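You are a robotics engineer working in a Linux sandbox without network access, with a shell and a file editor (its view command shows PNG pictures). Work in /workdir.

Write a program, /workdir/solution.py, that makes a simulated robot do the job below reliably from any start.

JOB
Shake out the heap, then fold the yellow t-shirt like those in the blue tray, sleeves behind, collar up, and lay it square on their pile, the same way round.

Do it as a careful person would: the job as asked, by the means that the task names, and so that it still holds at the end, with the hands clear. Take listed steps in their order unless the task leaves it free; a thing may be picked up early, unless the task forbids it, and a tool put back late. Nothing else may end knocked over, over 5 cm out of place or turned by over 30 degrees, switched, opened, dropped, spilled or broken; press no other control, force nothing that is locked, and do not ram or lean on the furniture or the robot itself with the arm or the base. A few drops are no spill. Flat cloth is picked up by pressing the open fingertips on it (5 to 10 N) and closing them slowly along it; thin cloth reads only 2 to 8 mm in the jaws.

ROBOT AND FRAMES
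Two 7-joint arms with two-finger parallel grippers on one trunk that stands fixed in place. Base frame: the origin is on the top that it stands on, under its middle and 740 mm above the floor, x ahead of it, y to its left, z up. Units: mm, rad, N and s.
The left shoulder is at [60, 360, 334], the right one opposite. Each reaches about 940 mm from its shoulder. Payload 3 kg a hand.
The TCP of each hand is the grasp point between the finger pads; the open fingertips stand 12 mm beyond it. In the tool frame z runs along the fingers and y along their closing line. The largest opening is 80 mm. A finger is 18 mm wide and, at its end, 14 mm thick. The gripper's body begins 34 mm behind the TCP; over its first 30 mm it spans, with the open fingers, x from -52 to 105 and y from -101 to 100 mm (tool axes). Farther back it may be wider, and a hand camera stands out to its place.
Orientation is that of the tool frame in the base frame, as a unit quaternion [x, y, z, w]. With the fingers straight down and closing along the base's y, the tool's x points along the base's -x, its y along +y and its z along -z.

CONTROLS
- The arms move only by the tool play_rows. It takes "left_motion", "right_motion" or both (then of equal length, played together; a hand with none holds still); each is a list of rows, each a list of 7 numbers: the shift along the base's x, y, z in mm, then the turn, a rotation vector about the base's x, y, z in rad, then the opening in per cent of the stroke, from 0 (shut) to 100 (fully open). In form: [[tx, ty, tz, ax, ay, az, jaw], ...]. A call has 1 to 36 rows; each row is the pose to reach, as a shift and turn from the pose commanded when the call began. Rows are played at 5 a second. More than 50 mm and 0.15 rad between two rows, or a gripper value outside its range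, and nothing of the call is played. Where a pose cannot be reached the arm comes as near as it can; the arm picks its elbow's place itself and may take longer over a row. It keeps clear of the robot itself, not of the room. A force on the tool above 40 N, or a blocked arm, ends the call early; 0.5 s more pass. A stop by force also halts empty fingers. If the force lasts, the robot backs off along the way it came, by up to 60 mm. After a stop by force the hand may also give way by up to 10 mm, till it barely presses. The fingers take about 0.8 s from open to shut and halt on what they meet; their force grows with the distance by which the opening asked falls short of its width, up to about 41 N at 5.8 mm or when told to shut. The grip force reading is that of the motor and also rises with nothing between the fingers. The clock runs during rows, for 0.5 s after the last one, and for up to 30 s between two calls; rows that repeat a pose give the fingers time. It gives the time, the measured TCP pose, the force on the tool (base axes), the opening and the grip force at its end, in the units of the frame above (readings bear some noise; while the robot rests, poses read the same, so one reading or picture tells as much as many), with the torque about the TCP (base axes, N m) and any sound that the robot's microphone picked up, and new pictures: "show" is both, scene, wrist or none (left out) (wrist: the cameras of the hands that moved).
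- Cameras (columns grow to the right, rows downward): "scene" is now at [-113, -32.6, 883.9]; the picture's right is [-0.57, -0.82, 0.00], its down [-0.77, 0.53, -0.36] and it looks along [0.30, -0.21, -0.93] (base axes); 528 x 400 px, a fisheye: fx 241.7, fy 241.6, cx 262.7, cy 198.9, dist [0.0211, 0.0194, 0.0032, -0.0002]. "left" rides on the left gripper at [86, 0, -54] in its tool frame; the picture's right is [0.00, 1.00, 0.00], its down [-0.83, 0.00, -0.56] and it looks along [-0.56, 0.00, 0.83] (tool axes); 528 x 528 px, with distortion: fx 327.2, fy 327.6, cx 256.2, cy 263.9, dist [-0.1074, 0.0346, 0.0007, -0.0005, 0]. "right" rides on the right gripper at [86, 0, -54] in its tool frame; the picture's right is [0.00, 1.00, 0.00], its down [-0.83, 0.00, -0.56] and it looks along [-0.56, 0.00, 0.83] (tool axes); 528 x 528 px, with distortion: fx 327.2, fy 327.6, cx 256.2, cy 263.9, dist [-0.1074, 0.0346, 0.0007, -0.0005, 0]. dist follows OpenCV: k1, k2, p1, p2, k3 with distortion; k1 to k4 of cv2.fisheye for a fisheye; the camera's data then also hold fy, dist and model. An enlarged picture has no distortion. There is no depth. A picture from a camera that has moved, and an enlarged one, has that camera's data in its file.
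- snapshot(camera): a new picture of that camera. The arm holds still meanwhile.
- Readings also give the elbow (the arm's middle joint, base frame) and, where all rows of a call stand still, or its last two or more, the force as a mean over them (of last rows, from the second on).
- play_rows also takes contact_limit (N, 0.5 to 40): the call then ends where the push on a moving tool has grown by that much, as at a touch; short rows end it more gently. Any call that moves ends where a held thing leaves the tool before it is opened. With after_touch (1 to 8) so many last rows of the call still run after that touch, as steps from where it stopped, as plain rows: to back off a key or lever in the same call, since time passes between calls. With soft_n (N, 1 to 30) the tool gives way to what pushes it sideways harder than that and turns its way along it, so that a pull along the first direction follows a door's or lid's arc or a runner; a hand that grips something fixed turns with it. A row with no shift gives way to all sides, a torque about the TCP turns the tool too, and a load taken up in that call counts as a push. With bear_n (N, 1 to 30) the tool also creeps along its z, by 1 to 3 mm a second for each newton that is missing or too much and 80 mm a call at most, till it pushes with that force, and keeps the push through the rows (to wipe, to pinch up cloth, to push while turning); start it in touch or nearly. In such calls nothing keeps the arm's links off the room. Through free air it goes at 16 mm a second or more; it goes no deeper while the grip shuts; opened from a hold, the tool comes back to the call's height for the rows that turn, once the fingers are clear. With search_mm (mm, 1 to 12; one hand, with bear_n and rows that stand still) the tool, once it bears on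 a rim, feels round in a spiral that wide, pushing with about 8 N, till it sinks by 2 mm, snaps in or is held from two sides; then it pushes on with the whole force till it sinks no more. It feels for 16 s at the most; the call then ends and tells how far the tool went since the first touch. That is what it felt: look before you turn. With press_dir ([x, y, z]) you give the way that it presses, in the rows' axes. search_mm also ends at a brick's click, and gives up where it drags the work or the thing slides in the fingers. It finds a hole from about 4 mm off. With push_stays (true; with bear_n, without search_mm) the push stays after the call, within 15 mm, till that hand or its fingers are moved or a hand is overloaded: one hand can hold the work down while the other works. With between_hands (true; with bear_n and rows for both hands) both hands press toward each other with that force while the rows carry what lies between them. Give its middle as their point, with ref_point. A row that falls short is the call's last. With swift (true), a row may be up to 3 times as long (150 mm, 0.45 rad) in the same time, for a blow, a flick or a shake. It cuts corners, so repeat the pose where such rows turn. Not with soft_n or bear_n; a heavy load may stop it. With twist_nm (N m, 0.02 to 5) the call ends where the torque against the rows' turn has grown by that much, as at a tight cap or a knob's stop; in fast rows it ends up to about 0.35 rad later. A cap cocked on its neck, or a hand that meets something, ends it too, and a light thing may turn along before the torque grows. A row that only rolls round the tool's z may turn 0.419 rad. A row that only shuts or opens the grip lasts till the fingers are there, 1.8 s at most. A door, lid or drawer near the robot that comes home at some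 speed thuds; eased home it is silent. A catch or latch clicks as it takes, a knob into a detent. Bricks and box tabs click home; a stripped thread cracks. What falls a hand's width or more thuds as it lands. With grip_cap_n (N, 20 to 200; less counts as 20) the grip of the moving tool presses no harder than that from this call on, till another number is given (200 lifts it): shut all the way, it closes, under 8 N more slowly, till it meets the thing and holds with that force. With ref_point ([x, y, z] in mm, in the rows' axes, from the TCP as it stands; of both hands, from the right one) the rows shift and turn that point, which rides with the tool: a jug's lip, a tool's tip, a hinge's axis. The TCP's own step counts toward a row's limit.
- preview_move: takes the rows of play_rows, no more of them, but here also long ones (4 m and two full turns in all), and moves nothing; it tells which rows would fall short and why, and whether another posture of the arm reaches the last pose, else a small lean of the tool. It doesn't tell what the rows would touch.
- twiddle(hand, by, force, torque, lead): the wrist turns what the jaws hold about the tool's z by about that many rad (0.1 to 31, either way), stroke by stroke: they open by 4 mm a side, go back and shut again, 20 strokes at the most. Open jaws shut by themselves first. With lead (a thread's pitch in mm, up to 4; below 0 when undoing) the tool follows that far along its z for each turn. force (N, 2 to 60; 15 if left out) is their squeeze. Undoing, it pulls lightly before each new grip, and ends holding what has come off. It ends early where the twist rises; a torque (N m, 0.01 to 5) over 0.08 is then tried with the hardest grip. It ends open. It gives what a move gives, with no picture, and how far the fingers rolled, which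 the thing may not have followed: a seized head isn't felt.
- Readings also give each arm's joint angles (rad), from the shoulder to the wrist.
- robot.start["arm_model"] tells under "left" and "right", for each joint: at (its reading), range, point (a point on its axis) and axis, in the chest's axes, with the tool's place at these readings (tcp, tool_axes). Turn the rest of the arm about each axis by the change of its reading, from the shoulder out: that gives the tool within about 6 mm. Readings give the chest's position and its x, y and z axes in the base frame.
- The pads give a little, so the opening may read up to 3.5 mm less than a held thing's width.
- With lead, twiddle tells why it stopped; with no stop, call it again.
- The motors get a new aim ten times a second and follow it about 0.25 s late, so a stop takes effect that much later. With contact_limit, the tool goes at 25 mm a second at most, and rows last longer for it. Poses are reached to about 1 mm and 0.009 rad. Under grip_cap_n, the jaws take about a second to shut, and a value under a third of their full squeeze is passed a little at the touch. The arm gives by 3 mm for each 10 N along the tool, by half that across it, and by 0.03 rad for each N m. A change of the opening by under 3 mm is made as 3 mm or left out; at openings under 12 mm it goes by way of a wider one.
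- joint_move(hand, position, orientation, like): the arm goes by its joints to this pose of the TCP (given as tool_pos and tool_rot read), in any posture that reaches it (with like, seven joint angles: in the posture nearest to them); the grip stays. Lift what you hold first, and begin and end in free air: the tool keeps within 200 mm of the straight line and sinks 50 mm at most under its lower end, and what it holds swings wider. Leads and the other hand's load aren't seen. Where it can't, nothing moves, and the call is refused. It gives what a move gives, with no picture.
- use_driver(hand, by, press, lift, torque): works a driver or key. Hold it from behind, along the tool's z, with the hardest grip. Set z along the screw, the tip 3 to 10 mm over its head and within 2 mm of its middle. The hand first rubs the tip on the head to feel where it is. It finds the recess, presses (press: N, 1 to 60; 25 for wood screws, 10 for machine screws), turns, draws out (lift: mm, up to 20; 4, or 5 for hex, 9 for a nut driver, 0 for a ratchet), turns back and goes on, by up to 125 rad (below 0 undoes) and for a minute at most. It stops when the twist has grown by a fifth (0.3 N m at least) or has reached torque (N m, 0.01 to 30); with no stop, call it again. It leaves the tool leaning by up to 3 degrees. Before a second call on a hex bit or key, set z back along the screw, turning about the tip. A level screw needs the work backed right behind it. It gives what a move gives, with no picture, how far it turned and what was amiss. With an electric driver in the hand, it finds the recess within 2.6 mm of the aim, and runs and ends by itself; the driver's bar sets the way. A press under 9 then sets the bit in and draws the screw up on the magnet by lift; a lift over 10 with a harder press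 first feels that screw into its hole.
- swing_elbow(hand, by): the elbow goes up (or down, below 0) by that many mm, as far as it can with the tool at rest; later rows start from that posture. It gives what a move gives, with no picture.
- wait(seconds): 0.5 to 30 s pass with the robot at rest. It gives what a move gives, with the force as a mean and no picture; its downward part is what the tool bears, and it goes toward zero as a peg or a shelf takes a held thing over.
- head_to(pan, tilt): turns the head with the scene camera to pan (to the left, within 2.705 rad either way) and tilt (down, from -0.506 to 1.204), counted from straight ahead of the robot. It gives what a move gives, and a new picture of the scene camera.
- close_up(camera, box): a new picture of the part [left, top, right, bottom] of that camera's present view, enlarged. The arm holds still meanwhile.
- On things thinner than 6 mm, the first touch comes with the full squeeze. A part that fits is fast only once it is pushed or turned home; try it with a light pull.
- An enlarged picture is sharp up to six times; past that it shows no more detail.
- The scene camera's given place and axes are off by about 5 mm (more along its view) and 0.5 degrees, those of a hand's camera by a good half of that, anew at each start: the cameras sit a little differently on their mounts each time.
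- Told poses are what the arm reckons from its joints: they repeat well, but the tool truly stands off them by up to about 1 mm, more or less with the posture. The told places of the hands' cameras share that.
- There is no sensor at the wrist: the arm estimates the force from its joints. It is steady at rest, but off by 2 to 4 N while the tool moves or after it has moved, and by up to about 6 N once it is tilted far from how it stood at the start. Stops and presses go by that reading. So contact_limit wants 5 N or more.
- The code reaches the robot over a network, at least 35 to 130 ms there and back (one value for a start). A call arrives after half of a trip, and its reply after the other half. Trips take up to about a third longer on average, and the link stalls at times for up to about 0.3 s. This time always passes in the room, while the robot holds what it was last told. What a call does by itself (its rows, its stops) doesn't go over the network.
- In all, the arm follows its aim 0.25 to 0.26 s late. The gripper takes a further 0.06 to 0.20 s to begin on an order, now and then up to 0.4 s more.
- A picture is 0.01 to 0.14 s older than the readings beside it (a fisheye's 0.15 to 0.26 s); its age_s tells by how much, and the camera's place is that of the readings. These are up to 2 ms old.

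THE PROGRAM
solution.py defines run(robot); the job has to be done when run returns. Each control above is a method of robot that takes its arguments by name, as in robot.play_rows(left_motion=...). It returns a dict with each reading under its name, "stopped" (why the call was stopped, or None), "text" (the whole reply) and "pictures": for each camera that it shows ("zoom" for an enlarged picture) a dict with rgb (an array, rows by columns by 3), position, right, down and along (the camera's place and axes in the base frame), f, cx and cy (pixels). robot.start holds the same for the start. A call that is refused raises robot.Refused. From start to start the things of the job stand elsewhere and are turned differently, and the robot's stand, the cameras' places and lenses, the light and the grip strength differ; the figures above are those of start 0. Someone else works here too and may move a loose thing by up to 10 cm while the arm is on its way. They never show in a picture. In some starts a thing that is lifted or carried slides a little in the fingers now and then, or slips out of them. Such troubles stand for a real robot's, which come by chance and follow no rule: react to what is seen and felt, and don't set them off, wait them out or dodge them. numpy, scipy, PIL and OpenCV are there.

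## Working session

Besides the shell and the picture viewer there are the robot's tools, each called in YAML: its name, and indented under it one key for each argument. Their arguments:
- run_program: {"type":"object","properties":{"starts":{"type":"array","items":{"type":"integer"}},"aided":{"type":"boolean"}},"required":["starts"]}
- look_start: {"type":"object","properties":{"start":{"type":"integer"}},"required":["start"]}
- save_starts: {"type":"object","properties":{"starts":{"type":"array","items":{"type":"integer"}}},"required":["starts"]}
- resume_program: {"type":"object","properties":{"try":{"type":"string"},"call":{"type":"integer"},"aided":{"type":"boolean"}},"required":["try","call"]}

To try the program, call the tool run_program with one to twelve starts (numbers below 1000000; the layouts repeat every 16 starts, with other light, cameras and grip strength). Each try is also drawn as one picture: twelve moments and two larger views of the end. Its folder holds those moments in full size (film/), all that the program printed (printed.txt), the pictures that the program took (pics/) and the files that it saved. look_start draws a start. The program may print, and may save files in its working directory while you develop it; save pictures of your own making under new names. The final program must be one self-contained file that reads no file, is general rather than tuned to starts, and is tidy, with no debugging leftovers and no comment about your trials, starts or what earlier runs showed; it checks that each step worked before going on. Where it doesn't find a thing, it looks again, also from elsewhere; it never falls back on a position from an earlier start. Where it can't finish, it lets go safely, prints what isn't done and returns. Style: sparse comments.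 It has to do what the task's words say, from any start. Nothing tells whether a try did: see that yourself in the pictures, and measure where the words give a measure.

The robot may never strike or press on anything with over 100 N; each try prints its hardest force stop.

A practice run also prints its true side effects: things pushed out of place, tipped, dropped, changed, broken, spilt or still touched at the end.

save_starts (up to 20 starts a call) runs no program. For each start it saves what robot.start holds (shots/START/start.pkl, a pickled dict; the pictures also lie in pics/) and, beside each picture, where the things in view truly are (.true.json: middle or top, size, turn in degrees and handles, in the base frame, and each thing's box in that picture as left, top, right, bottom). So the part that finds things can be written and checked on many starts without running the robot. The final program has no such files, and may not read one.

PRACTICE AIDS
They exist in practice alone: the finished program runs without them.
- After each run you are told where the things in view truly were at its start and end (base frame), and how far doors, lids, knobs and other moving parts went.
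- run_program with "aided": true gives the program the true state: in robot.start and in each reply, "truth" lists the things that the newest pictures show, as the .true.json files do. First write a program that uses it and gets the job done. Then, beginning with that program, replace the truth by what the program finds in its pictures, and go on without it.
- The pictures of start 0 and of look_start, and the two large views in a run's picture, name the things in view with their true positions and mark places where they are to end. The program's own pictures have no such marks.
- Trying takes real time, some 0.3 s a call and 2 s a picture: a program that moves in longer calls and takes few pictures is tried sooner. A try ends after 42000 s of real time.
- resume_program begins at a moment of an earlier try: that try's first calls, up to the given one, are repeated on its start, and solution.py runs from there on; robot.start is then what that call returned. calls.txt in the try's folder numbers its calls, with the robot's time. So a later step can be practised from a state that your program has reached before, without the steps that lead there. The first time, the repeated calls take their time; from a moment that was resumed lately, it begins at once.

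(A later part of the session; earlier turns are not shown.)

```bash
cd /workdir; grep -h "TEXT preview" runs/028_start98/log.txt | sed -n '1,7p;11p' | cut -c1-420; echo; sed -n '/^\[12[5-9] /p;/^\[13[0-6] /p' runs/028_start107/log.txt | grep -v "draw\|peek" | sed 's/ e([^)]*)//g; s/, /,/g; s/out of reach,approached as far as the arm can: //' | cut -c1-190
```

```text
[58 86s]   TEXT preview_move None left hand would fall short: row 6, 7, 8, 9, 10 (row 6: the arm would meet the other arm; short by 12.0 mm and 0.017 rad; another posture of the arm reaches the last pose) | right hand would fall short: row 19, 20 (row 19: joint 1 at its end (1 is at the shoulder); short by 72.0 mm and 0.035 rad; another posture of the arm reaches the last pose)
[59 86s]   TEXT preview_move None left hand would fall short: row 6, 7, 8, 9, 10 (row 6: the arm would meet the other arm; short by 12.0 mm and 0.017 rad; another posture of the arm reaches the last pose) | right hand would fall short: row 19, 20 (row 19: joint 1 at its end (1 is at the shoulder); short by 72.0 mm and 0.035 rad; another posture of the arm reaches the last pose)
[164 252s]   TEXT preview_move None left hand would fall short: row 17 (row 17: the arm would meet the other arm; short by 5.0 mm and 0.0 rad; another posture of the arm reaches the last pose)
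[165 252s]   TEXT preview_move None left hand would fall short: row 17 (row 17: the arm would meet the other arm; short by 23.0 mm and 0.0 rad; another posture of the arm reaches the last pose)
[166 252s]   TEXT preview_move None left hand would fall short: row 19 (row 19: the arm would meet the other arm; short by 32.0 mm and 0.0 rad; another posture of the arm reaches the last pose)
[167 252s]   TEXT preview_move None left hand would fall short: row 15 (row 15: the arm would meet the other arm; short by 4.0 mm and 0.0 rad; another posture of the arm reaches the last pose) | right hand would fall short: row 20, 21, 22 (row 20: the arm is stretched; short by 19.0 mm and 0.0 rad; no clear posture reaches the last pose from here; it does with the tool turned by [0.332, -0.384, -0.122] rad about the 
[168 252s]   TEXT preview_move None left hand would fall short: row 9 (row 9: the arm can't take that pose from this posture; short by 6.0 mm and 0.0 rad; another posture of the arm reaches the last pose) | right hand would fall short: row 19, 20, 21, 22 (row 19: the arm is stretched; short by 31.0 mm and 0.017 rad; no clear posture reaches the last pose from here)
[187 287s]   TEXT preview_move None left hand would fall short: row 19 (row 19: the arm would meet the other arm; short by 36.0 mm and 0.0 rad; another posture of the arm reaches the last pose)

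[125 182s] set 0 of 1 False
[125 182s] move park [380. 110.] -108
[126 184s]   mv 3624 l [425,124,26] F[2,-2,1] g46.6 q[0.5,0.4,0.0,2.4,0.7,0.5,-1.5] r [465,-31,26] F[-1,1,0] g48.9 q[0.3,0.6,0.3,2.1,0.2,0.7,-1.4]
[127 187s]   mv 3738 l [411,121,20] F[-1,0,10] g17.0 q[0.5,0.4,0.1,2.5,0.7,0.5,-1.5] r [452,-34,20] F[3,2,5] g18.5 q[0.3,0.6,0.3,2.2,0.2,0.6,-1.4]
[128 188s]   mv 3801 l [411,122,25] F[2,-1,1] g6.9 q[0.5,0.4,0.1,2.5,0.7,0.5,-1.5] r [450,-34,25] F[-1,2,1] g7.3 q[0.3,0.6,0.3,2.2,0.2,0.7,-1.4]
[128 188s] gaps [6.9,7.3]
[129 190s]   mv 3888 l [356,108,202] F[2,-1,-1] g6.7 q[0.7,-0.3,0.0,2.8,0.3,0.5,-0.9] r [394,-44,202] F[-1,0,-1] g7.1 q[0.3,-0.1,0.4,2.6,0.3,0.6,-1.3]
[130 193s]   mv 4013 l [265,8,213] F[1,-2,0] g6.5 q[0.4,-0.4,0.7,2.7,0.2,0.6,0.6] r [415,-34,213] F[-2,0,0] g7.1 q[0.3,0.0,0.4,2.4,0.2,0.9,-2.2]
[132 196s]   mv 4170 l [326,196,39] F[2,-1,1] g6.5 q[-1.9,-0.3,2.4,3.0,-0.6,-0.3,0.8] r [477,154,41] F[0,1,0] g7.1 q[0.6,0.8,0.3,1.7,-0.1,0.8,-2.0]
[134 199s]   mv 4309 l [333,217,76] F[1,0,-1] g58.0 q[-1.5,-0.1,1.8,3.1,-0.5,-0.1,0.6] r [484,174,74] F[0,0,-1] g57.5 q[0.6,0.8,0.3,1.6,-0.1,0.8,-1.9]
[135 200s]   TEXT play_rows None left hand row 2 (row 2: the arm would meet the robot's body; short by 4.0 mm and 0.0 rad)
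[135 200s]   mv 4312 l [333,217,76] F[1,0,0] g58.0 q[-1.5,-0.1,1.8,3.1,-0.5,-0.1,0.6] r [483,175,81] F[0,1,0] g57.5 q[0.6,0.8,0.3,1.6,-0.1,0.8,-1.9]
[136 201s]   TEXT play_rows None left hand row 1 (row 1: the arm would meet the robot's body; short by 38.0 mm and 0.0 rad)
[136 201s]   mv 4315 l [333,217,76] F[1,0,0] g58.0 q[-1.5,-0.1,1.8,3.1,-0.5,-0.1,0.6] r [483,174,110] F[-1,0,0] g57.5 q[0.6,0.7,0.3,1.6,-0.1,0.9,-1.9]
```

```bash
cd /workdir; wc -l src/*; cat dev/build.sh; cat src/e_var.py; echo ------; cat src/e_var_base.py 2>/dev/null || ls src* 
```

```text
   416 src/a_see.py
   313 src/b_move.py
  1036 src/c_job.py
    90 src/d_dev.py
     8 src/e_var.py
     7 src/e_var_base.py
  1870 total
#!/bin/sh
cd /workdir
if [ "$1" = final ]; then cat src/a_see.py src/b_move.py src/c_job.py | grep -v '#DEV$' > solution.py
else cat src/a_see.py src/b_move.py src/c_job.py src/d_dev.py src/e_var.py > solution.py; fi
python3 -m py_compile solution.py && wc -l solution.py
LIMITS = dict(setbacks=5, rejects=3, clock=620, real=10200, finals=1)
VARIANTS = {101: dict(takeoff=1), 109: dict(takeoff=1), 102: dict(takeoff=1)}
_check = Job.check_stack
def _forced(job):
    _check(job)
    if job.stage == "done" and P.pop("takeoff", 0):
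        note("DONE, FORCING TAKE-OFF"); job.stage = "askew"; LIMITS["clock"] = _S["clock"] + 110
Job.check_stack = _forced
------
LIMITS = dict(setbacks=4, rejects=2, clock=480, real=9500, finals=0)
VARIANTS = {}
def _resume(robot, stage):
    init = Job.__init__
    def patched(s, r): init(s, r); s.stage = stage
    Job.__init__ = patched; LIMITS["clock"] = robot.start["clock"] + 170; LIMITS["rejects"] = 0
    _run(robot)
```

```bash
cd /workdir; cat src/b_move.py
```

```text
FAST, BRISK, EASY, SLOW = 115.0, 70.0, 45.0, 14.0  # mm a row
FINGERS_DOWN = Rotation.from_quat([0, 1, 0, 0])
TIP, FINGER = 12.0, 14.0
UPPER_ARM, FOREARM = 327.0, 393.0
DETOUR = 65.0  # how far an arm may fall short of a pose on its way
# Balls (x, y, z, radius) that fill the hand and wrist, in the tool frame.
HAND_BALLS = np.array([(0, 0, -10, 28), (0, 68, -70, 38), (0, -68, -70, 38), (0, 0, -70, 42),
                       (80, 0, -70, 35), (0, 0, -150, 50), (0, 0, -220, 54)], float)


def at(place=None, turn=None, jaw=None, rows=1):
    """A waypoint: TCP place, (yaw, pitch, roll) from fingers down, opening in mm. What is left out stays."""
    blank = [np.nan] * 3
    return vec(blank if place is None else place, blank if turn is None else turn, np.nan if jaw is None else jaw, rows)


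def rotation(turn):
    return Rotation.from_euler("ZYX", turn, degrees=True) * FINGERS_DOWN


def drop_to_tips(turn, opening):
    """How far the lowest corner of the fingertips lies below the TCP."""
    corners = [(x, y * (opening / 2 + FINGER), TIP) for x in (-9, 9) for y in (-1, 1)]
    return -rotation(turn).apply(corners)[:, 2].min()


def tilted(turn, towards, degrees):
    """That turn, rolled so that the fingers point that much towards a side."""
    return vec(turn[:2], degrees * np.sign(left_of(direction(turn[0])) @ towards))


def balls(poses):
    return poses[:, None, :3] + np.einsum("nij,bj->nbi", rotation(poses[:, 3:6]).as_matrix(), HAND_BALLS[:, :3])


def radius(hand, place):
    return np.linalg.norm(place[..., :2] - SHOULDER[hand], axis=-1)


def azimuth(hand, place):
    return heading(place[..., :2] - SHOULDER[hand])


def easy_yaw(hand, place):
    """The yaw that leaves the last joint in the middle of its range."""
    return azimuth(hand, place) - 45 * SIDE[hand]


def wrist_strain(hand, place, lean):
    """How far the wrist is out of easy range or too straight, or the elbow behind its base, at an outward lean."""
    a = np.radians(lean)
    out = radius(hand, place) - 207 * np.sin(a) - 88 * np.cos(a)
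    up = place[..., 2] + 207 * np.cos(a) - 88 * np.sin(a) - 333
    span = np.hypot(out, up)
    bend = np.arccos(np.clip((UPPER_ARM**2 + span**2 - FOREARM**2) / (2 * UPPER_ARM * span), -1, 1))
    elbow_out, elbow_up = (UPPER_ARM * f(np.arctan2(up, out) + bend) for f in (np.cos, np.sin))
    wrist = np.degrees(np.arctan2(up - elbow_up, out - elbow_out)) + 78 - lean
    return (np.maximum(span - 680, 0) + np.maximum(250 - span, 0) + np.maximum(-40 - elbow_out, 0)
            + 0.5 * np.maximum(14 - wrist, 0))


def leaning(hand, place, yaw, level=False, apart=np.inf):
    """The turn with that yaw, leant no more than reach needs, and away from a hand that far ahead of it.

    Level keeps both fingertips at one height and the camera off the table.
    """
    leans = np.arange(-30.0, 46, 2)
    lean = np.radians(leans[np.argmin(wrist_strain(hand, place, leans) + 0.05 * np.abs(leans))])
    ahead, aside = np.sin(lean) * direction(azimuth(hand, place) - yaw)
    roll = np.degrees(np.arcsin(aside))
    pitch = min(-np.degrees(np.arctan2(ahead, np.cos(lean))), max((apart - 205) / 5, -14))
    return vec(yaw, max(pitch, -16), np.clip(roll, -5, 5)) if level else vec(yaw, pitch, roll)


def hover(hand, place, z):
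    """The point at that height over a place, or as near to it as the arm gets with ease."""
    outward = unit(place[:2] - SHOULDER[hand])
    return vec(place[:2] + outward * max(340 - radius(hand, place), 0), z)


def lack(value, least):
    return np.maximum(least - value, 0)**2


def reach_cost(hand, place, z=0.0):
    """Some hundreds where a place at about that height is awkward to reach, over ten thousand where it cannot be."""
    r = radius(hand, place)
    arm, post = unit(place - SHOULDER[hand]), POST - SHOULDER[hand]
    past_post = np.linalg.norm(post - np.clip(arm @ post, 0, r)[..., None] * arm, axis=-1)
    near = sum(weight * lack(r - 0.2 * z, least) for weight, least in ((0.03, 430), (0.3, 325), (3, 260)))
    return near + 2 * lack(past_post, 190) + lack(radius(OTHER[hand], place), 280) + 3 * lack(-r, -760)


def pair_cost(left, right, z=0.0):
    """Grows as two hands get out of easy reach or into the way of each other's arm."""
    apart = np.linalg.norm(left - right, axis=-1)
    lean = unit(left - right) * np.clip(0.6 * (205 - apart), 0, 40)[..., None]
    cost = reach_cost("left", left + lean, z) + reach_cost("right", right - lean, z)
    for hand, own, other in (("left", left, right), ("right", right, left)):
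        arm = unit(own - SHOULDER[hand])
        aside = -SIDE[hand] * np.sum((other - own) * left_of(arm), -1)
        needed = np.clip(0.55 * (radius(hand, own) + 0.5 * z - 0.9 * apart - 394), 20, 0.4 * apart + 60)
        cost = cost + 3 * lack(aside, needed) * (np.sum((other - own) * arm, -1) < 0)
    return cost


def back_to_back(places):
    """Yaws that point the cameras away from each other, the jaws closing across the line between the hands."""
    yaw = wrap(heading(places["left"][:2] - places["right"][:2]) - 90)
    return {"left": yaw - 90, "right": yaw + 90}


def joined(*parts):
    return {hand: [waypoint for part in parts for waypoint in part[hand]] for hand in parts[0]}


class Pinch:
    """At edge points, the inner finger rests on the cloth while the outer one, tilted down to the table, sweeps the edge in."""

    def __init__(self, table, edges, outward, yaws, width=36, over=3, tilt=4, thickness=4):
        self.again = lambda k: Pinch(table, edges, outward, yaws, width + 6 * k, over - 7 * k, tilt / (1 + k), thickness)
        self.approach, self.sweep, self.grips = {}, {}, {}
        self.apart = np.linalg.norm(edges["left"] - edges["right"]) if len(edges) == 2 else np.inf
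        across = outward * np.cos(np.radians(tilt))
        clear = max(thickness - (width + FINGER) * np.sin(np.radians(tilt)), 0) + 2
        for hand, edge in edges.items():
            turn = tilted(leaning(hand, vec(edge, TIP), yaws[hand], True, self.apart), -outward, tilt)
            tip = rotation(turn).apply([0, 0, TIP])[:2]
            grip = self.grips[hand] = edge + min(over, table.inside(edge) - FINGER) * outward - width * across
            start, end = (vec(grip + gap / 2 * across - tip, drop_to_tips(turn, gap) + clear) for gap in (width, 1.5 * thickness))
            self.approach[hand] = [at(hover(hand, start, 110), turn, width), at(start + 25 * UP), at(start, rows=2)]
            self.sweep[hand] = [at(rows=3), at(end, jaw=1.5 * thickness, rows=5)]

    def then(self, *paths):
        return joined(self.approach, self.sweep, *paths)


class ForceStop(Setback):
    """The robot ended a move early."""


class Arms:
    def __init__(self, robot):
        self.robot, self.state = robot, robot.start
        self.aim = {hand: vec(np.zeros(6), min(self.gap(hand), 80)) for hand in HANDS}
        for hand in HANDS:
            self.reset(hand)

    def reset(self, hand):
        """Aim at where the hand is, with the angles told in the way nearest to the last aim."""
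        yaw, pitch, roll = (self.turn(hand) * FINGERS_DOWN.inv()).as_euler("ZYX", degrees=True)
        last = self.aim[hand][3:6]
        change = min((wrap(turn - last) for turn in ((yaw, pitch, roll), (yaw + 180, 180 - pitch, roll + 180))), key=np.linalg.norm)
        self.aim[hand] = vec(self.place(hand), last + change, self.aim[hand][6])

    def place(self, hand):
        return np.array(self.state[hand + "_tool_pos"], float)

    def turn(self, hand):
        return Rotation.from_quat(self.state[hand + "_tool_rot"])

    def gap(self, hand):
        return self.state[hand + "_finger_gap"]

    def holds(self, hand):
        return self.aim[hand][6] == 0 and self.gap(hand) > 0.6

    def call(self, name, **arguments):
        try:
            reply = getattr(self.robot, name)(**arguments)
        except self.robot.Refused as refusal:
            raise Setback(f"{name} was refused: {refusal}") from refusal
        if "left_tool_pos" in reply:
            self.state = reply
        return reply

    def picture(self, camera):
        picture = self.call("snapshot", camera=camera)["pictures"][camera]
        return dict(picture, last_row=350) if camera in HANDS else picture

    def enlarged(self, scene, point, half):
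        """A close-up of the scene camera around a point."""
        middle = project(scene, point[None])[0]
        reach = np.clip(half * scene["f"] / np.linalg.norm(point - scene["position"]), 30, 190)
        rows, columns = scene["rgb"].shape[:2]
        middle = np.clip(middle, reach, [columns - reach, rows - reach])
        box = [int(b) for b in (*(middle - reach), *(middle + reach))]
        return self.call("close_up", camera="scene", box=box)["pictures"]["zoom"]

    def plan(self, paths, step):
        """One pose a row for each hand, the hands passing their waypoints together."""
        poses = {hand: self.aim[hand][None] for hand in paths}
        for k in range(max(map(len, paths.values()))):
            lines, rows = {}, 1
            for hand, path in paths.items():
                start, waypoint = poses[hand][-1], path[k] if k < len(path) else at()
                line = np.linspace(start, np.where(np.isnan(waypoint[:7]), start, waypoint[:7]), 121)
                r = radius(hand, line)
                least = np.minimum(min(r[0], r[-1]), np.interp(line[:, 2], (150, 400), (345, 440)))
                line[:, :2] += unit(line[:, :2] - SHOULDER[hand]) * np.maximum(least - r, 0)[:, None]
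                change = 120 * np.diff(line, axis=0)
                rows = max(rows, waypoint[7], np.linalg.norm(change[:, :3], axis=1).max() / step,
                           np.linalg.norm(change[0, 3:6]) / (6.8 * max(1, step / EASY)))
                lines[hand] = line
            picks = np.linspace(0, 120, int(np.ceil(rows - 1e-6)) + 1)[1:]
            for hand, line in lines.items():
                poses[hand] = np.vstack([poses[hand], np.array([np.interp(picks, range(121), c) for c in line.T]).T])
        return {hand: p[1:] for hand, p in poses.items()}

    def rows(self, poses):
        return {hand + "_motion": np.c_[p[:, :3] - self.place(hand),
                                        (rotation(p[:, 3:6]) * self.turn(hand).inv()).as_rotvec(),
                                        np.clip(p[:, 6] / 0.8, 0, 100)].tolist() for hand, p in poses.items()}

    def hand_gap(self, poses):
        left, right = (balls(poses.get(hand, self.aim[hand][None])) for hand in HANDS)
        sizes = HAND_BALLS[:, 3]
        return np.min(np.linalg.norm(left[:, :, None] - right[:, None], axis=-1) - sizes[:, None] - sizes)

    def can_reach(self, paths):
        paths = {hand: [vec(waypoint[:7], 1) for waypoint in path] for hand, path in paths.items()}
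        for step in (EASY, BRISK, 100.0, 140.0):
            poses = self.plan(paths, step)
            if len(next(iter(poses.values()))) <= 36:
                break
        rows = {name: r[:36] for name, r in self.rows(poses).items()}
        try:
            return "every row is in reach" in self.call("preview_move", **rows)["text"]
        except Setback:
            return False

    def pick(self, choices):
        """The first of some (paths, ...) that the arms can follow, if any."""
        choice = next((choice for choice in choices if self.can_reach(choice[0])), None)
        note("pick", [c is choice for c in choices].index(True) if choice else "NONE", "of", len(choices))  #DEV
        return choice

    def jump(self, hand, pose):
        """Go to a pose by the joints, ending with the elbow up; tells whether the arm could."""
        base, wrist = SIDE[hand] * np.radians([-azimuth(hand, pose), pose[3] - azimuth(hand, pose)])
        try:
            reply = self.call("joint_move", hand=hand, position=pose[:3].tolist(), orientation=rotation(pose[3:6]).as_quat().tolist(),
                              like=[float(q) for q in (base, 0.1, 0, 2.2, 0, 0.9, wrist)])
        except Setback:
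            return False
        self.aim[hand] = vec(pose[:6], self.aim[hand][6])
        if reply["stopped"]:
            self.reset(hand)
        return not reply["stopped"]

    def untwist(self, drift=0.35):
        """Over many moves the upper arms drift round; turn them back."""
        for hand in HANDS:
            if abs(self.state[hand + "_joint angles"][2]) > drift and self.place(hand)[2] > 90:
                self.jump(hand, self.aim[hand])

    def travel(self, poses):
        """Take empty hands through free air; arms that get stuck on the way go on by their joints."""
        try:
            self.move({hand: [pose] for hand, pose in poses.items()})
        except Setback:
            stuck = [hand for hand in sorted(poses, key=lambda h: -self.place(h)[2]) if not self.jump(hand, poses[hand])]
            note("JUMPED", stuck)  #DEV
            if not all(self.jump(hand, poses[hand]) for hand in stuck):
                raise
        self.untwist()

    def move(self, paths, step=FAST, slack=22.0, **options):
        """Follow waypoints; the last has to be reached within the slack."""
        poses = self.plan(paths, step)
        if self.hand_gap(poses) < min(5, self.hand_gap({}) - 1):
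            return self.move_in_turn(paths, step)
        if step > EASY:
            options["swift"] = True
        shortfalls = 0
        while len(next(iter(poses.values()))):
            turned = np.max([np.abs(p[:, 3:6] - self.aim[hand][3:6]).sum(1) for hand, p in poses.items()], 0)
            count = min(36, int(np.argmax(np.r_[turned, 999] > 170)))
            played, miss = self.play({hand: p[:count] for hand, p in poses.items()}, options)
            poses = {hand: p[played:] for hand, p in poses.items()}
            shortfalls += played < count
            if miss > (DETOUR if len(next(iter(poses.values()))) else slack) or shortfalls > 9:
                raise Setback("a pose was out of reach")
            if played < count:
                poses = self.plan({hand: [vec(pose, 1) for pose in p] for hand, p in poses.items()}, step)

    def move_in_turn(self, paths, step):
        clear = [hand for hand in paths if self.hand_gap(self.plan({hand: paths[hand]}, step)) > 5]
        if len(paths) < 2 or not clear or any(map(self.holds, HANDS)):
            raise Setback("the hands would meet")
        for hand in (clear[0], OTHER[clear[0]]):
            self.move({hand: paths[hand]}, step)

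    def play(self, poses, options):
        """Play rows; tells how many were played and by how much the last of them fell short."""
        reply = self.call("play_rows", **self.rows(poses), **options)
        poses = {hand: np.vstack([self.aim[hand], p]) for hand, p in poses.items()}
        miss = np.max([np.linalg.norm(p[:, :3] - self.place(hand), axis=1)
                       + 100 * (rotation(p[:, 3:6]) * self.turn(hand).inv()).magnitude() for hand, p in poses.items()], 0)
        last = len(miss) - 1
        if reply["stopped"]:
            last -= np.argmin(miss[::-1])
        elif short := re.search(r"out of reach.*?row (\d+)", reply["text"]):
            last = min(int(short[1]), last)
        for hand, p in poses.items():
            self.aim[hand] = vec(self.place(hand), p[last, 3:]) if reply["stopped"] or miss[last] > 15 else p[last]
            if (rotation(p[last, 3:6]) * self.turn(hand).inv()).magnitude() > 0.04 and abs(abs(p[last, 4]) - 90) > 15:
                self.reset(hand)
        if reply["stopped"]:
            raise ForceStop(reply["stopped"])
        return last, miss[last]
```

```bash
cd /workdir; sed -n 1,520p src/c_job.py
```

```text
HANG = {hand: np.array([555.0, 70 * SIDE[hand], 740.0]) for hand in HANDS}
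HOLD = np.array([540.0, 0.0, 505.0])
OPEN_AREA = 100000.0
MOTIF_AT = -160.0
SLIDES = (0, 30, 60, 90, 120)  # how far the strip may be drawn along before it is folded across
CORNER, BITE = 22.0, 48.0  # a folded shirt is gripped this far in from its sides and from its fold
TAKING, LAYING = ((-150, 0), (-50, 190)), ((125, 190), (-115, 60))  # where along it, and how high, the hands then work
SLIDING, PARKING, CRAMPED = 1000.0, 4000.0, 60000.0  # costs of extra moves, and of a top that is too small
P = {}  #DEV


def lattice(first, turns, step):
    """That frame, followed by frames all over the top that are turned from it by these angles."""
    x, y, turn = (g.ravel() for g in np.meshgrid(np.arange(200.0, 720, step), np.arange(-400.0, 401, step), turns))
    return Frame(np.vstack([first.origin, np.c_[x, y]]), first.angle + np.r_[0, turn])


def two_hand_cost(poses):
    """The cost of some (point, point, height) in a row, whichever hand takes which point."""
    return np.minimum(sum(pair_cost(a, b, z) for a, b, z in poses), sum(pair_cost(b, a, z) for a, b, z in poses))


def corner_cost(frame, side, stations):
    """The cost of holding a folded shirt by its corners, the left hand at that side of it."""
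    return sum(pair_cost(frame.world(70 * side, v), frame.world(-70 * side, v), z) for v, z in stations)


def unlike_best(frames, cost, count):
    """The indices of the cheapest frames, leaving out those very like a cheaper one."""
    cost, best = cost.copy(), []
    for _ in range(count):
        best.append(np.argmin(cost))
        offsets = np.c_[frames.origin - frames.origin[best[-1]], 150 * (frames.along - frames.along[best[-1]])]
        cost[np.linalg.norm(offsets, axis=1) < 55] = np.inf
    return best


def rank_places(table, outline, half, drag, way, *later):
    """Places to lay the shirt down, the best first, as (cost, frame headed the way of the drag, side of the left hand).

    The outline, given in that frame with the left hand at +u, has to be on the free top. The drag goes away from
    the robot (way 1), towards it or either way. Later steps add their costs, each to the best places so far.
    """
    grids = np.meshgrid(np.arange(100.0, 720, 20), np.arange(-340.0, 341, 20), np.arange(-90.0, 91, 10), way or (1, -1))
    x, y, angle, way = (g.ravel() for g in grids)
    frames, sides = Frame(np.c_[x, y], angle + 90 - 90 * way), -way[:, None]
    cost = 0.002 * np.sum((frames.world(0, -200) - [420, 0])**2, 1) + 0.12 * angle**2
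    for u, v, weight in outline:
        points = frames.world(u * sides, v)
        cost += weight * lack(table.room(points), 25) + 6 * min(weight, 1) * lack(table.inside(points), -15)
        cost += 60 * min(weight, 0.4) * lack(table.from_tray(points), 20)
    for v, z in ((0, 0), (-drag, 200)):
        hands = [frames.world(u * sides, v) for u in (half, -half)]
        cost += pair_cost(*hands, z) + (z == 0) * sum(10 * lack(table.inside(place), 10) + 2 * table.crowding(place) for place in hands)
    for step, count in zip(later, (6000, 300)):
        keep = np.argsort(cost)[:count]
        frames, sides, cost = frames[keep], sides[keep], cost[keep] + step(frames[keep], sides[keep])
    note("place", [(int(cost[k]), *frames.origin[k].astype(int).tolist(), int(wrap(frames.angle[k]))) for k in unlike_best(frames, cost, 2)])  #DEV
    return [(cost[k], frames[k], sides[k, 0]) for k in unlike_best(frames, cost, 10)]


def next_grip_cost(table, *pairs):
    """For rank_places: the cost of next pinching these pairs of points."""
    def cost(frames, sides):
        points = [[frames.world(u * sides, v) for u, v in pair] for pair in pairs]
        return sum(two_hand_cost([(a, b, 0)]) + table.crowding(a) + table.crowding(b) for a, b in points)
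    return cost


def side_fold_cost(table, shirts):
    """How awkward it is to fold both sides of shirts that lie so."""
    cost = 0
    for s in (1, -1):
        poses = [(shirts.world(s * u, -120), shirts.world(s * w, -400), 0) for u, w in ((215, 135), (-25, 55))]
        cost += 0.6 * two_hand_cost(poses) + sum(map(table.crowding, poses[0][:2]))
    return cost


def cross_fold_cost(table, shirts, slide):
    """How awkward it is to fold strips across, after drawing them along that far."""
    stations = ((-15, 30), (slide - 15, 0), (slide - 230, 150), (slide - 445, 50))
    crowding = sum(table.crowding(shirts.world(u, v)) for u in (-70, 70) for v in (slide - 15, slide - 445))
    return 3 * slide + crowding + np.minimum(*(corner_cost(shirts, side, stations) for side in (1, -1)))


def parcel_from(shirts, slide):
    return Frame(shirts.world(0, slide - 340), shirts.angle + 180)


def folding_places(table, half, held_at, way, docks=None):
    """Places to lay the shirt, held that far along it, so that it can be folded and, given the docks, stacked."""
    by_hem = held_at < -SHIRT_LENGTH / 2
    depth = -held_at if by_hem else SHIRT_LENGTH + held_at
    outline = [(s * u, held_at - v if by_hem else v - held_at, weight) for s in (1, -1) for u, v, weight in
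               ((0, 0, 0.2), (60, 10, 3), (130, -40, 0.7), (195, -68, 0.5), (250, -105, 1.3), (205, -188, 1), (160, -250, 0.4),
                (160, -310, 0.4), (160, -370, 0.4), (170, -426, 2.8), (115, -426, 0.4), (60, -426, 0.4), (0, -426, 0.2))]
    outline += [(s * 100, -depth - 35, 0.04) for s in (1, -1)]

    def shirts(frames):
        return Frame(frames.world(0, held_at if by_hem else -held_at), frames.angle + 180 * by_hem)

    def folding(frames, _):
        return side_fold_cost(table, shirts(frames)) + np.min([cross_fold_cost(table, shirts(frames), slide) for slide in SLIDES[::2]], 0)

    def stacking(frames, _):
        folds = np.array([cross_fold_cost(table, shirts(frames), slide) for slide in SLIDES[::2]])
        return np.min(folds + [docks.stacking_cost(parcel_from(shirts(frames), slide)) for slide in SLIDES[::2]], 0) - folds.min(0)

    return rank_places(table, outline, half, depth + 37, way, *[folding, stacking][:1 + bool(docks)]), depth


def rim_grips(tray, size, goal):
    """(cost, hand, frames on the way) for sliding the tray by its rim, at the corners where the pile leaves room."""
    options = []
    for hand, side, (inward, ahead) in product(HANDS, (1, -1), ((24, 1.5), (1.5, 24))):
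        grip = Frame(tray.world(side * (size[0] / 2 - inward), ahead - size[1] / 2), tray.angle + (180 if ahead > inward else -90 * side))
        way = [tray.carried(grip, tray.towards(goal, share)) for share in np.linspace(0, 1, 9)]
        spots, wrists = (np.array([f.world(0, lean) for f in way]) for lean in (0, 103))
        twist = np.array([f.angle for f in way]) - easy_yaw(hand, wrists)
        turns = 360 * np.round((twist.max(0) + twist.min(0)) / 720)
        cost = reach_cost(hand, wrists) + lack(radius(hand, spots), 300) + 3 * lack(-np.abs(twist - turns), -135)
        options.append((cost.max(0), hand, [Frame(f.origin, f.angle - turns) for f in way]))
    return options


def border(parcels):
    return np.array([parcels.world(u, v) for u, v in resample(np.array([(-95, -115), (95, -115), (95, 115), (-95, 115.0)]), 52)[0]])


def slide_cost(table, tray, size, goals):
    """How awkward it is to slide the tray to each of these places."""
    cost = np.min([cost for cost, _, _ in rim_grips(tray, size, goals)], 0) + 3 * lack(table.inside(goals.origin), 90)
    for pose in (tray.towards(goals, share) for share in np.linspace(0.125, 1, 8)):
        cost += 5 * lack(np.maximum(table.inside(pose.origin), -tray.gap(pose.origin, size)), 20)
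        cost += sum(5 * lack(pose.gap(foot, size), 125) for foot in SHOULDER.values()) + 5 * lack(pose.gap(POST, size), 90)
    return cost + SLIDING + np.linalg.norm(goals.origin - tray.origin, axis=1) + 6 * np.abs(goals.angle - tray.angle)


class Docks:
    """Places of the tray, its present one first, at which both hands reach over the pile."""

    def __init__(self, table, tray, size):
        self.tray, self.size = tray, size
        frames = lattice(tray, np.arange(-150, 151, 15), 30)
        kept = []
        for side in (1, -1):
            cost = corner_cost(frames, side, LAYING)
            near = np.r_[0, 1 + np.argsort((cost + 3 * lack(table.inside(frames.origin), 90))[1:])[:2000]]
            cost = cost[near] + np.r_[0, slide_cost(table, tray, size, frames[near[1:]])]
            kept += [(near[k], side, cost[k]) for k in np.r_[0, 1 + np.argsort(cost[1:])[:120]]]
        index, self.sides, self.costs = map(np.array, zip(*kept))
        self.frames, self.moved = frames[index], index > 0

    def costs_for(self, parcels):
        """For each dock and each folded shirt, how awkward it is to bring them together."""
        docks, side = self.frames[:, None, None], self.sides[:, None]
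        gap = np.min([self.tray.towards(docks, share).gap(border(parcels), self.size).min(1) for share in (0.5, 0.8, 1)], 0)
        hands = np.array([parcels.world(u, v) for u in (-70, 70) for v in (-130, -90)])
        taking = np.where(side > 0, *(corner_cost(parcels, s, TAKING) for s in (1, -1)))
        turn = wrap(parcels.angle + 90 + 90 * side) - wrap(self.frames.angle[:, None] + 90 + 90 * side)
        return (self.costs[:, None] + taking + 8 * np.abs(turn) + 1.5 * lack(docks.gap(hands, self.size).min(1), 100)
                + 8 * lack(gap, 30) * self.moved[:, None])

    def stacking_cost(self, parcels):
        """The cost of stacking folded shirts, from where they lie or by way of another place."""
        taking = np.minimum(*(corner_cost(parcels, side, TAKING) for side in (1, -1)))
        return np.minimum(self.costs_for(parcels).min(0), taking + self.costs.min() + 2 * PARKING)


def parking_places(table, docks, parcel):
    """Places at which the folded shirt could wait for the tray, with the whole cost of stacking it from there."""
    parks = lattice(parcel, np.arange(-90, 91, 15), 30)
    cost = PARKING + 2 * lack(table.room(border(parks)).min(0), 15) + 15 * np.abs(parks.angle - parcel.angle)
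    cost += sum(table.crowding(parks.world(u, -115)) + 10 * lack(table.inside(parks.world(u, -135)), 20) for u in (-80, 80))
    cost += np.min([corner_cost(parcel, s, TAKING) + corner_cost(parks, s, LAYING) for s in (1, -1)], 0)
    keep = np.argsort(cost + np.minimum(*(corner_cost(parks, s, TAKING) for s in (1, -1))))[:1000]
    parks, cost = parks[keep], cost[keep] + docks.costs_for(parks[keep]).min(0)
    return [(cost[k], parks[k]) for k in unlike_best(parks, cost, 4)]


def way_aside(table, tray, size):
    """Stages by which the tray leaves the middle of the top: out to the far edge, and along it up to the robot's foot."""
    outward, offset = table.far_edge
    edge = Frame(tray.origin + (offset - 90 - tray.origin @ outward) * outward, tray.angle)
    stops = Frame(edge.origin - np.arange(0.0, 600, 5)[:, None] * table.seam.along, np.full(120, tray.angle))
    clear = np.min([stops.gap(foot, size) for foot in (POST, *SHOULDER.values())], 0) > 125
    goal = stops[np.cumprod(clear).sum() - 1]
    return [edge, edge.towards(goal, 0.65), goal]


def alike(frame, other, slack):
    return np.linalg.norm(frame.origin - other.origin) < slack and abs(wrap(frame.angle - other.angle)) < slack / 3


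def share_out(a, b):
    """Which hand takes which of two points."""
    return dict(zip(HANDS, (a, b) if pair_cost(a, b) <= pair_cost(b, a) else (b, a)))


def stretched(half):
    """The way to the poses in which the hands hold the shirt out, that far to either side."""
    return {hand: [at(HOLD + [0, half * SIDE[hand], 0], (-90 * SIDE[hand], -10, 0)), at()] for hand in HANDS}


def crossing(rays):
    """The point nearest to several (start, direction) rays."""
    sums = [np.eye(3) - np.outer(along, along) for _, along in rays]
    return np.linalg.solve(sum(sums), sum(m @ start for m, (start, _) in zip(sums, rays)))


def ray_to(picture, point):
    start = np.asarray(picture["position"], float)
    return start, unit(point - start)


class Job:
    def __init__(self, robot):
        self.arms = Arms(robot)
        self.scene = self.table = self.pile = self.pile_size = self.eye = None
        self.tray = self.tray_size = self.home = None
        self.aside, self.slid, self.failed = [], False, []
        self.pile_top = 36.0
        self.shirt_at = self.frame = self.porthole = None
        self.stage, self.lays = "loose", []
        self.relays = self.refolds = self.misses = self.shifts = self.stackings = 0

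    # Looking

    def waiting(self, hand):
        return at((520, 400 * SIDE[hand], 380), (-30 * SIDE[hand], 0, 0))

    def stand_by(self):
        self.arms.travel({hand: self.waiting(hand) for hand in HANDS})

    def get_set(self, choices):
        """Bring the empty hands to the start of the first (paths, ...) that they can follow from there, if any."""
        arms = self.arms
        for afresh in (False, True):
            for choice in choices[:4] if afresh else choices:
                start = {hand: path[:1] for hand, path in choice[0].items()}
                if afresh:
                    self.stand_by()
                with suppress(Setback):
                    if arms.can_reach(start if afresh else choice[0]):
                        arms.move(start)
                        arms.untwist()
                        if arms.can_reach(choice[0]):
                            note("set", [c is choice for c in choices].index(True), "of", len(choices), afresh)  #DEV
                            return choice
        note("set NONE of", len(choices))  #DEV
        return None

    def look_down(self, centre, height, hands=HANDS, back=60.0):
        """A picture from a hand camera above a place, about that far nearer to the arm's foot."""
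        choices = []
        for hand, facing, behind in product(hands, (1, -1), np.arange(-200.0, 360, 20)):
            yaw = azimuth(hand, centre) - 90 * (1 - facing) * SIDE[hand]
            turn = vec(yaw, min(22 - np.degrees(np.arctan2(behind, height)), 35), 0)
            place = vec(centre - behind * direction(yaw), height) - rotation(turn).apply([86, 0, -54])
            strain = wrist_strain(hand, place, -facing * turn[1]) + max(330 - radius(hand, place), 0) - 3 * facing
            strain += 0.1 * abs(facing * behind - back) + 0.02 * abs(radius(hand, centre) - 480)
            choices.append((strain, hand, place, turn))
        _, hand, place, turn = min(choices, key=lambda c: c[0])
        self.arms.travel({hand: at(place, turn), OTHER[hand]: self.waiting(OTHER[hand])})
        return self.arms.picture(hand)

    def overview(self, attempt=0):
        """A picture of the whole top; later attempts take it with the head and the arms elsewhere."""
        aside = (400, 400, 140)[attempt % 3]
        self.arms.travel({h: at((520, aside * SIDE[h], 380), (-30 * SIDE[h], 0, 0)) for h in HANDS})
        self.scene = self.arms.call("head_to", pan=(0.0, 0.6, -0.6, 0.3)[attempt % 4], tilt=0.95)["pictures"]["scene"]
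        return self.scene

    def top_view(self):
        return View.level(self.overview(), (450, 0), (650, 950), z=0, res=4)

    def survey(self):
        pile = self.seek_pile()
        height = self.motif_height(pile)
        note("top", height)  #DEV
        if height is None or not 10 < height < 150:
            raise Setback("the pile could not be measured")
        self.pile_top = height
        self.note_pile(self.pile_in(pile.view.picture, pile.centre) or pile)
        self.tray, self.tray_size = find_tray(pile, self.pile.angle)
        if np.any(self.tray_size < self.pile_size + 20):
            raise Setback("the tray's rim was not made out")
        self.table = Table(self.top_view(), self.tray, self.tray_size)
        note("edges", self.table.far_edge); keep("scene", self.scene)  #DEV
        self.home, self.shirt_at = self.tray, self.spot_shirt(self.scene)
        if self.table.far_edge and min(folding_places(self.table, 135, -70, way)[0][0][0] for way in (1, -1)) > CRAMPED:
            self.table.open_annex()
            self.aside = way_aside(self.table, self.tray, self.tray_size)
            note("ASIDE", [f.origin.round() for f in self.aside])  #DEV

    def pile_in(self, picture, centre):
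        keep("pile", picture)  #DEV
        piles = find_piles(View.level(picture, centre, (320, 320), self.pile_top - 12, 1.5))
        return piles[0] if piles else None

    def see_pile(self, centre):
        """What lies in the tray, seen whole from above it; None where it is not there."""
        self.eye = min(HANDS, key=lambda h: radius(h, centre))
        for _ in range(3):
            pile = self.pile_in(self.look_down(centre, 430, [self.eye], 0), centre)
            if pile is None or pile.whole and np.linalg.norm(pile.centre - centre) < 45:
                break
            centre = pile.centre
        return pile

    def seek_pile(self):
        """What lies in the tray, looked for where it last was and then all over the top."""
        pile = self.tray and self.see_pile(self.tray.origin)
        for attempt in range(self.misses, self.misses + 6):
            if not pile:
                piles = find_piles(View.level(self.overview(attempt), (450, 0), (650, 1000), z=24, res=4))
                pile = piles and self.see_pile(piles[0].centre)
        if not pile:
            raise Setback("the tray with the pile was not found")
        return pile

    def motif_height(self, pile):
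        """The height of the motif on a pile just seen, from a second view a step aside."""
        arms, hand = self.arms, self.eye
        aside = left_of(direction(arms.aim[hand][3]))
        arms.move({hand: [at(arms.place(hand) - vec(150 * aside * np.sign(aside[1] * arms.place(hand)[1]), 0)), at()]}, BRISK)
        other = self.pile_in(arms.picture(hand), pile.centre)
        if not (other and other.shows_motif and pile.shows_motif):
            return None
        rays = [ray_to(p.view.picture, vec(p.porthole(), p.view.origin[2])) for p in (pile, other)]
        point = crossing(rays)
        return point[2] if np.linalg.norm(np.cross(point - rays[0][0], rays[0][1])) < 3 else None

    def note_pile(self, blob):
        """The pile's frame, centred across on the motif of its top shirt."""
        frame, self.pile_size = collar_frame(blob)
        aside = frame.local(blob.view.lifted(blob.porthole(), self.pile_top))[0]
        self.pile = Frame(frame.world(np.clip(0.7 * aside, -8, 8), 0), frame.angle)
        note("pile", self.pile.origin.round(), round(wrap(self.pile.angle)), self.pile_size.round(), round(aside), truth_pile(self.pile))  #DEV

    def place_tray(self, tray):
        self.pile = self.tray.carried(self.pile, tray)
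        self.tray = self.table.tray = tray
        if not self.slid:
            self.home = tray

    def follow_tray(self):
        """Look where the tray now stands, and give what lies in it."""
        pile = self.seek_pile()
        tray, size = find_tray(pile, self.tray.angle)
        note("tray", tray.origin.round(), round(wrap(tray.angle)), size.round(), "moved", self.tray.local(tray.origin).round(), round(tray.angle - self.tray.angle, 1))  #DEV
        if np.all(np.abs(size - self.tray_size) < 18):
            self.place_tray(tray)
        return pile

    def loose_cloths(self, view):
        off_pile = np.min([self.table.from_tray(view.lifted(view.grid(), z)) for z in (RIM, self.pile_top + 40)], 0) > -6
        return [b for b in view.cloths(6000, off_pile) if self.table.room(b.centre) > -130]

    def spot_shirt(self, scene):
        cloths = self.loose_cloths(View.level(scene, (450, 0), (650, 950), z=30, res=4))
        return cloths[0].centre if cloths else None

    def see_shirt(self, height=620.0, z=3.0):
        """The whole shirt as a hand camera sees it from above."""
        followed = False
        for attempt in range(6):
            if self.shirt_at is None:
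                self.shirt_at = self.spot_shirt(self.overview(attempt))
            if self.shirt_at is None:
                continue
            view = View.level(self.look_down(self.shirt_at, height), self.shirt_at, (400, 400), z)
            if not followed and np.sum(np.abs(self.table.from_tray(view.points(view.blue)) - 90) < 45) > 120:
                note("TRAY MOVED?")  #DEV
                self.follow_tray()
                followed = True
            cloths = self.loose_cloths(view)
            self.shirt_at = (cloths[0].outline.min(0) + cloths[0].outline.max(0)) / 2 if cloths else None
            if cloths and (cloths[0].whole or attempt > 1):
                keep("shirt", view.picture)  #DEV
                return cloths[0]
            height = max(height, 620.0)
        raise Setback("the shirt was not found")

    def snagged(self, hand):
        """Whether the hand's camera shows cloth on its open fingers."""
        x, y, z = self.arms.turn(hand).as_matrix().T
        view = View(self.arms.call("snapshot", camera=hand)["pictures"][hand], self.arms.place(hand) + 9 * x, [y, z], (-70, -22), (70, 8), 1.0)
        across, along = np.moveaxis(view.grid(), -1, 0)
        finger = np.abs(np.abs(across) - self.arms.gap(hand) / 2 - 5 - 0.55 * np.maximum(-along, 0)) < 3
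        note("snag", hand, round(view.yellow[finger].mean(), 2)); keep("snag", view.picture)  #DEV
        return view.yellow[finger].mean() > 0.12

    # Gripping

    def pinch(self, pinch):
        """Take the cloth and tell where; a hand that comes up empty tries again farther in."""
        arms, grips, empty = self.arms, {}, list(pinch.grips)
        idle = {h: [self.waiting(h)] for h in HANDS if h not in empty}
        for attempt in range(3):
            trial = pinch.again(attempt)
            arms.move({**idle, **{h: trial.approach[h] for h in empty}})
            with suppress(ForceStop):
                arms.move({h: trial.sweep[h] for h in empty}, EASY, bear_n=6, press_dir=[0, 0, -1])
            for _ in range(3):
                with suppress(ForceStop):
                    arms.move({h: [at(arms.place(h) + 2 * UP, jaw=0), at(arms.place(h) + 7 * UP, rows=2)] for h in empty}, EASY)
                    break
            grips.update({h: trial.grips[h] for h in empty})
            empty = [h for h in grips if not arms.holds(h)]
            note("gaps", [arms.gap(h) for h in grips])  #DEV
            if not empty:
                return grips
            note("MISSED", empty)  #DEV
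            arms.move({h: [at(arms.place(h) + 25 * UP)] for h in empty}, EASY)
        raise Setback("the cloth could not be pinched")

    def check_grip(self, *hands):
        for hand in hands:
            if not self.arms.holds(hand):
                raise Setback(f"the {hand} hand has no cloth")

    def release(self, hands, opening, sweep=(0.0, 0.0)):
        paths = {}
        for hand in hands:
            place = self.arms.aim[hand][:3] + vec(sweep, 0)
            paths[hand] = [at(jaw=opening), at(place, rows=3)][:1 + np.any(sweep)] + [at(place + 25 * UP), at(place + 75 * UP)]
        self.arms.move(paths, EASY)

    def free_fingers(self):
        """Work off any cloth that stayed hooked on a finger."""
        arms = self.arms
        for attempt in range(4):
            hooked = [h for h in HANDS if self.snagged(h)]
            if not hooked:
                return
            note("SNAGGED", hooked)  #DEV
            aside = 45 * direction(100.0 * attempt)
            arms.move({h: [at(vec(arms.place(h)[:2], 45), jaw=8), at(jaw=76, rows=3), at(vec(arms.place(h)[:2] + aside, 150), jaw=20),
                           at(vec(arms.place(h)[:2] - aside, 110)), at(vec(arms.place(h)[:2], 170), jaw=44), at()] for h in hooked}, BRISK)

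    def free_yaws(self, hand, place, yaws):
        """Those yaws, each in its usable turn and the best first, that keep the hand off the robot's feet."""
        middle = easy_yaw(hand, place)
        yaws = middle + wrap(np.asarray(yaws, float) - middle)
        body = balls(np.array([vec(place, 0, yaw, 0, 0) for yaw in yaws]))[:, :5, :2]
        gaps = np.minimum(radius(hand, body) - 190, np.linalg.norm(body - POST, axis=-1) - 125).min(1)
        off = np.abs(yaws - middle)
        cost = 0.2 * off + 4 * np.maximum(off - 135, 0) + 2 * np.maximum(-gaps, 0)
        return yaws[np.argsort(cost)]

    # Shaking out

    def take_up(self, blob, attempt):
        """Take the heap by its top, or a flatter tangle by a corner; gives the hand that holds it."""
        arms = self.arms
        if blob.area < 36000 and attempt == 0:
            hand = self.top_grip(vec(blob.centre, 62), 48)
            arms.move({hand: [at(vec(blob.centre, 62)), at(jaw=0)]}, EASY)
            self.check_grip(hand)
            return hand
        merit = np.linalg.norm(blob.outline - blob.centre, axis=1) - np.sqrt([reach_cost(h, blob.outline) for h in HANDS])
        merit -= 3 * np.maximum(30 - self.table.room(blob.outline), 0) + np.maximum(95 - self.table.from_tray(blob.outline), 0)
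        choices = []
        for _ in range(6):
            arm, k = np.unravel_index(np.argmax(merit), merit.shape)
            hand, corner = HANDS[arm], blob.outline[k]
            merit[arm, np.linalg.norm(blob.outline - corner, axis=1) < 70] = -np.inf
            outward = unit(corner - blob.centre)
            yaw = self.free_yaws(hand, corner, heading(outward) + np.array([90, -90]))[0]
            pinch = Pinch(self.table, {hand: corner}, outward, {hand: yaw}, 40, 0, 4, 9)
            choices.append(({**pinch.then(), OTHER[hand]: [self.waiting(OTHER[hand])]}, pinch))
        choice = self.get_set(choices[attempt % 3 // 2:])
        if choice is None:
            return self.press_up(vec(blob.spot_near(self.table.roomiest("left"), 30), 45), 45)
        return next(iter(self.pinch(choice[1])))

    def top_grip(self, place, opening):
        """Bring the handier hand, opened, over a place."""
        hand = min(HANDS, key=lambda h: reach_cost(h, place[:2]) + abs(radius(h, place) - 480))
        turns = [leaning(hand, place, yaw, place[2] < 50) for yaw in self.free_yaws(hand, place[:2], np.arange(0, 360, 30))[:4]]
        idle = {OTHER[hand]: [self.waiting(OTHER[hand])]}
        if not self.get_set([({hand: [at(place + 90 * UP, turn, opening), at(place)], **idle},) for turn in turns]):
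            raise Setback("the shirt is out of reach")
        return hand

    def press_up(self, place, depth):
        """Feel down from a place for cloth that has no edge to take it by, and pinch it up."""
        arms, hand = self.arms, self.top_grip(place, 50)
        arms.move({hand: [at(place)]}, EASY)
        with suppress(ForceStop):
            arms.move({hand: [at(place - depth * UP)]}, SLOW, contact_limit=5)
        with suppress(ForceStop):
            arms.move({hand: [at(rows=3), at(jaw=8, rows=6)]}, EASY, bear_n=6, press_dir=[0, 0, -1])
        arms.move({hand: [at(arms.place(hand) + 2 * UP, jaw=0), at(arms.place(hand) + 10 * UP, rows=2)]}, EASY)
        self.check_grip(hand)
        return hand

    def hang_up(self, holder, first=()):
        catcher = OTHER[holder]
        side = SIDE[catcher]
        ready = at(HANG[holder] + [115, 245 * side, -400], (-115 * side, -80, 0), 80)
        self.arms.move({holder: [*first, at(HANG[holder], (45 * side, -40, 0)), at()],
                        catcher: [*[self.waiting(catcher) for _ in first], ready]}, 90.0)
        self.check_grip(holder)

    def sight_tip(self, catcher, near):
        """A ray to the cloth just above the lowest tip of the hanging shirt."""
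        picture = self.arms.picture(catcher)
        sideways = left_of(unit(near[:2] - np.asarray(picture["position"])[:2]))
        view = View.upright(picture, near, sideways, 200, 120, 620)
        cloths = [b for b in view.cloths(1500) if abs(b.centre[0]) < 130]
        if not cloths:
            raise Setback("the hanging shirt was not seen")
        points = cloths[0].points
        tip = points[np.argmin(points[:, 1])]
        band = points[(np.abs(points[:, 1] - tip[1] - 24) < 5) & (np.abs(points[:, 0] - tip[0]) < 45)]
        spot = view.origin + vec(band[:, 0].mean() if len(band) else tip[0], tip[1] + 24) @ view.axes
```

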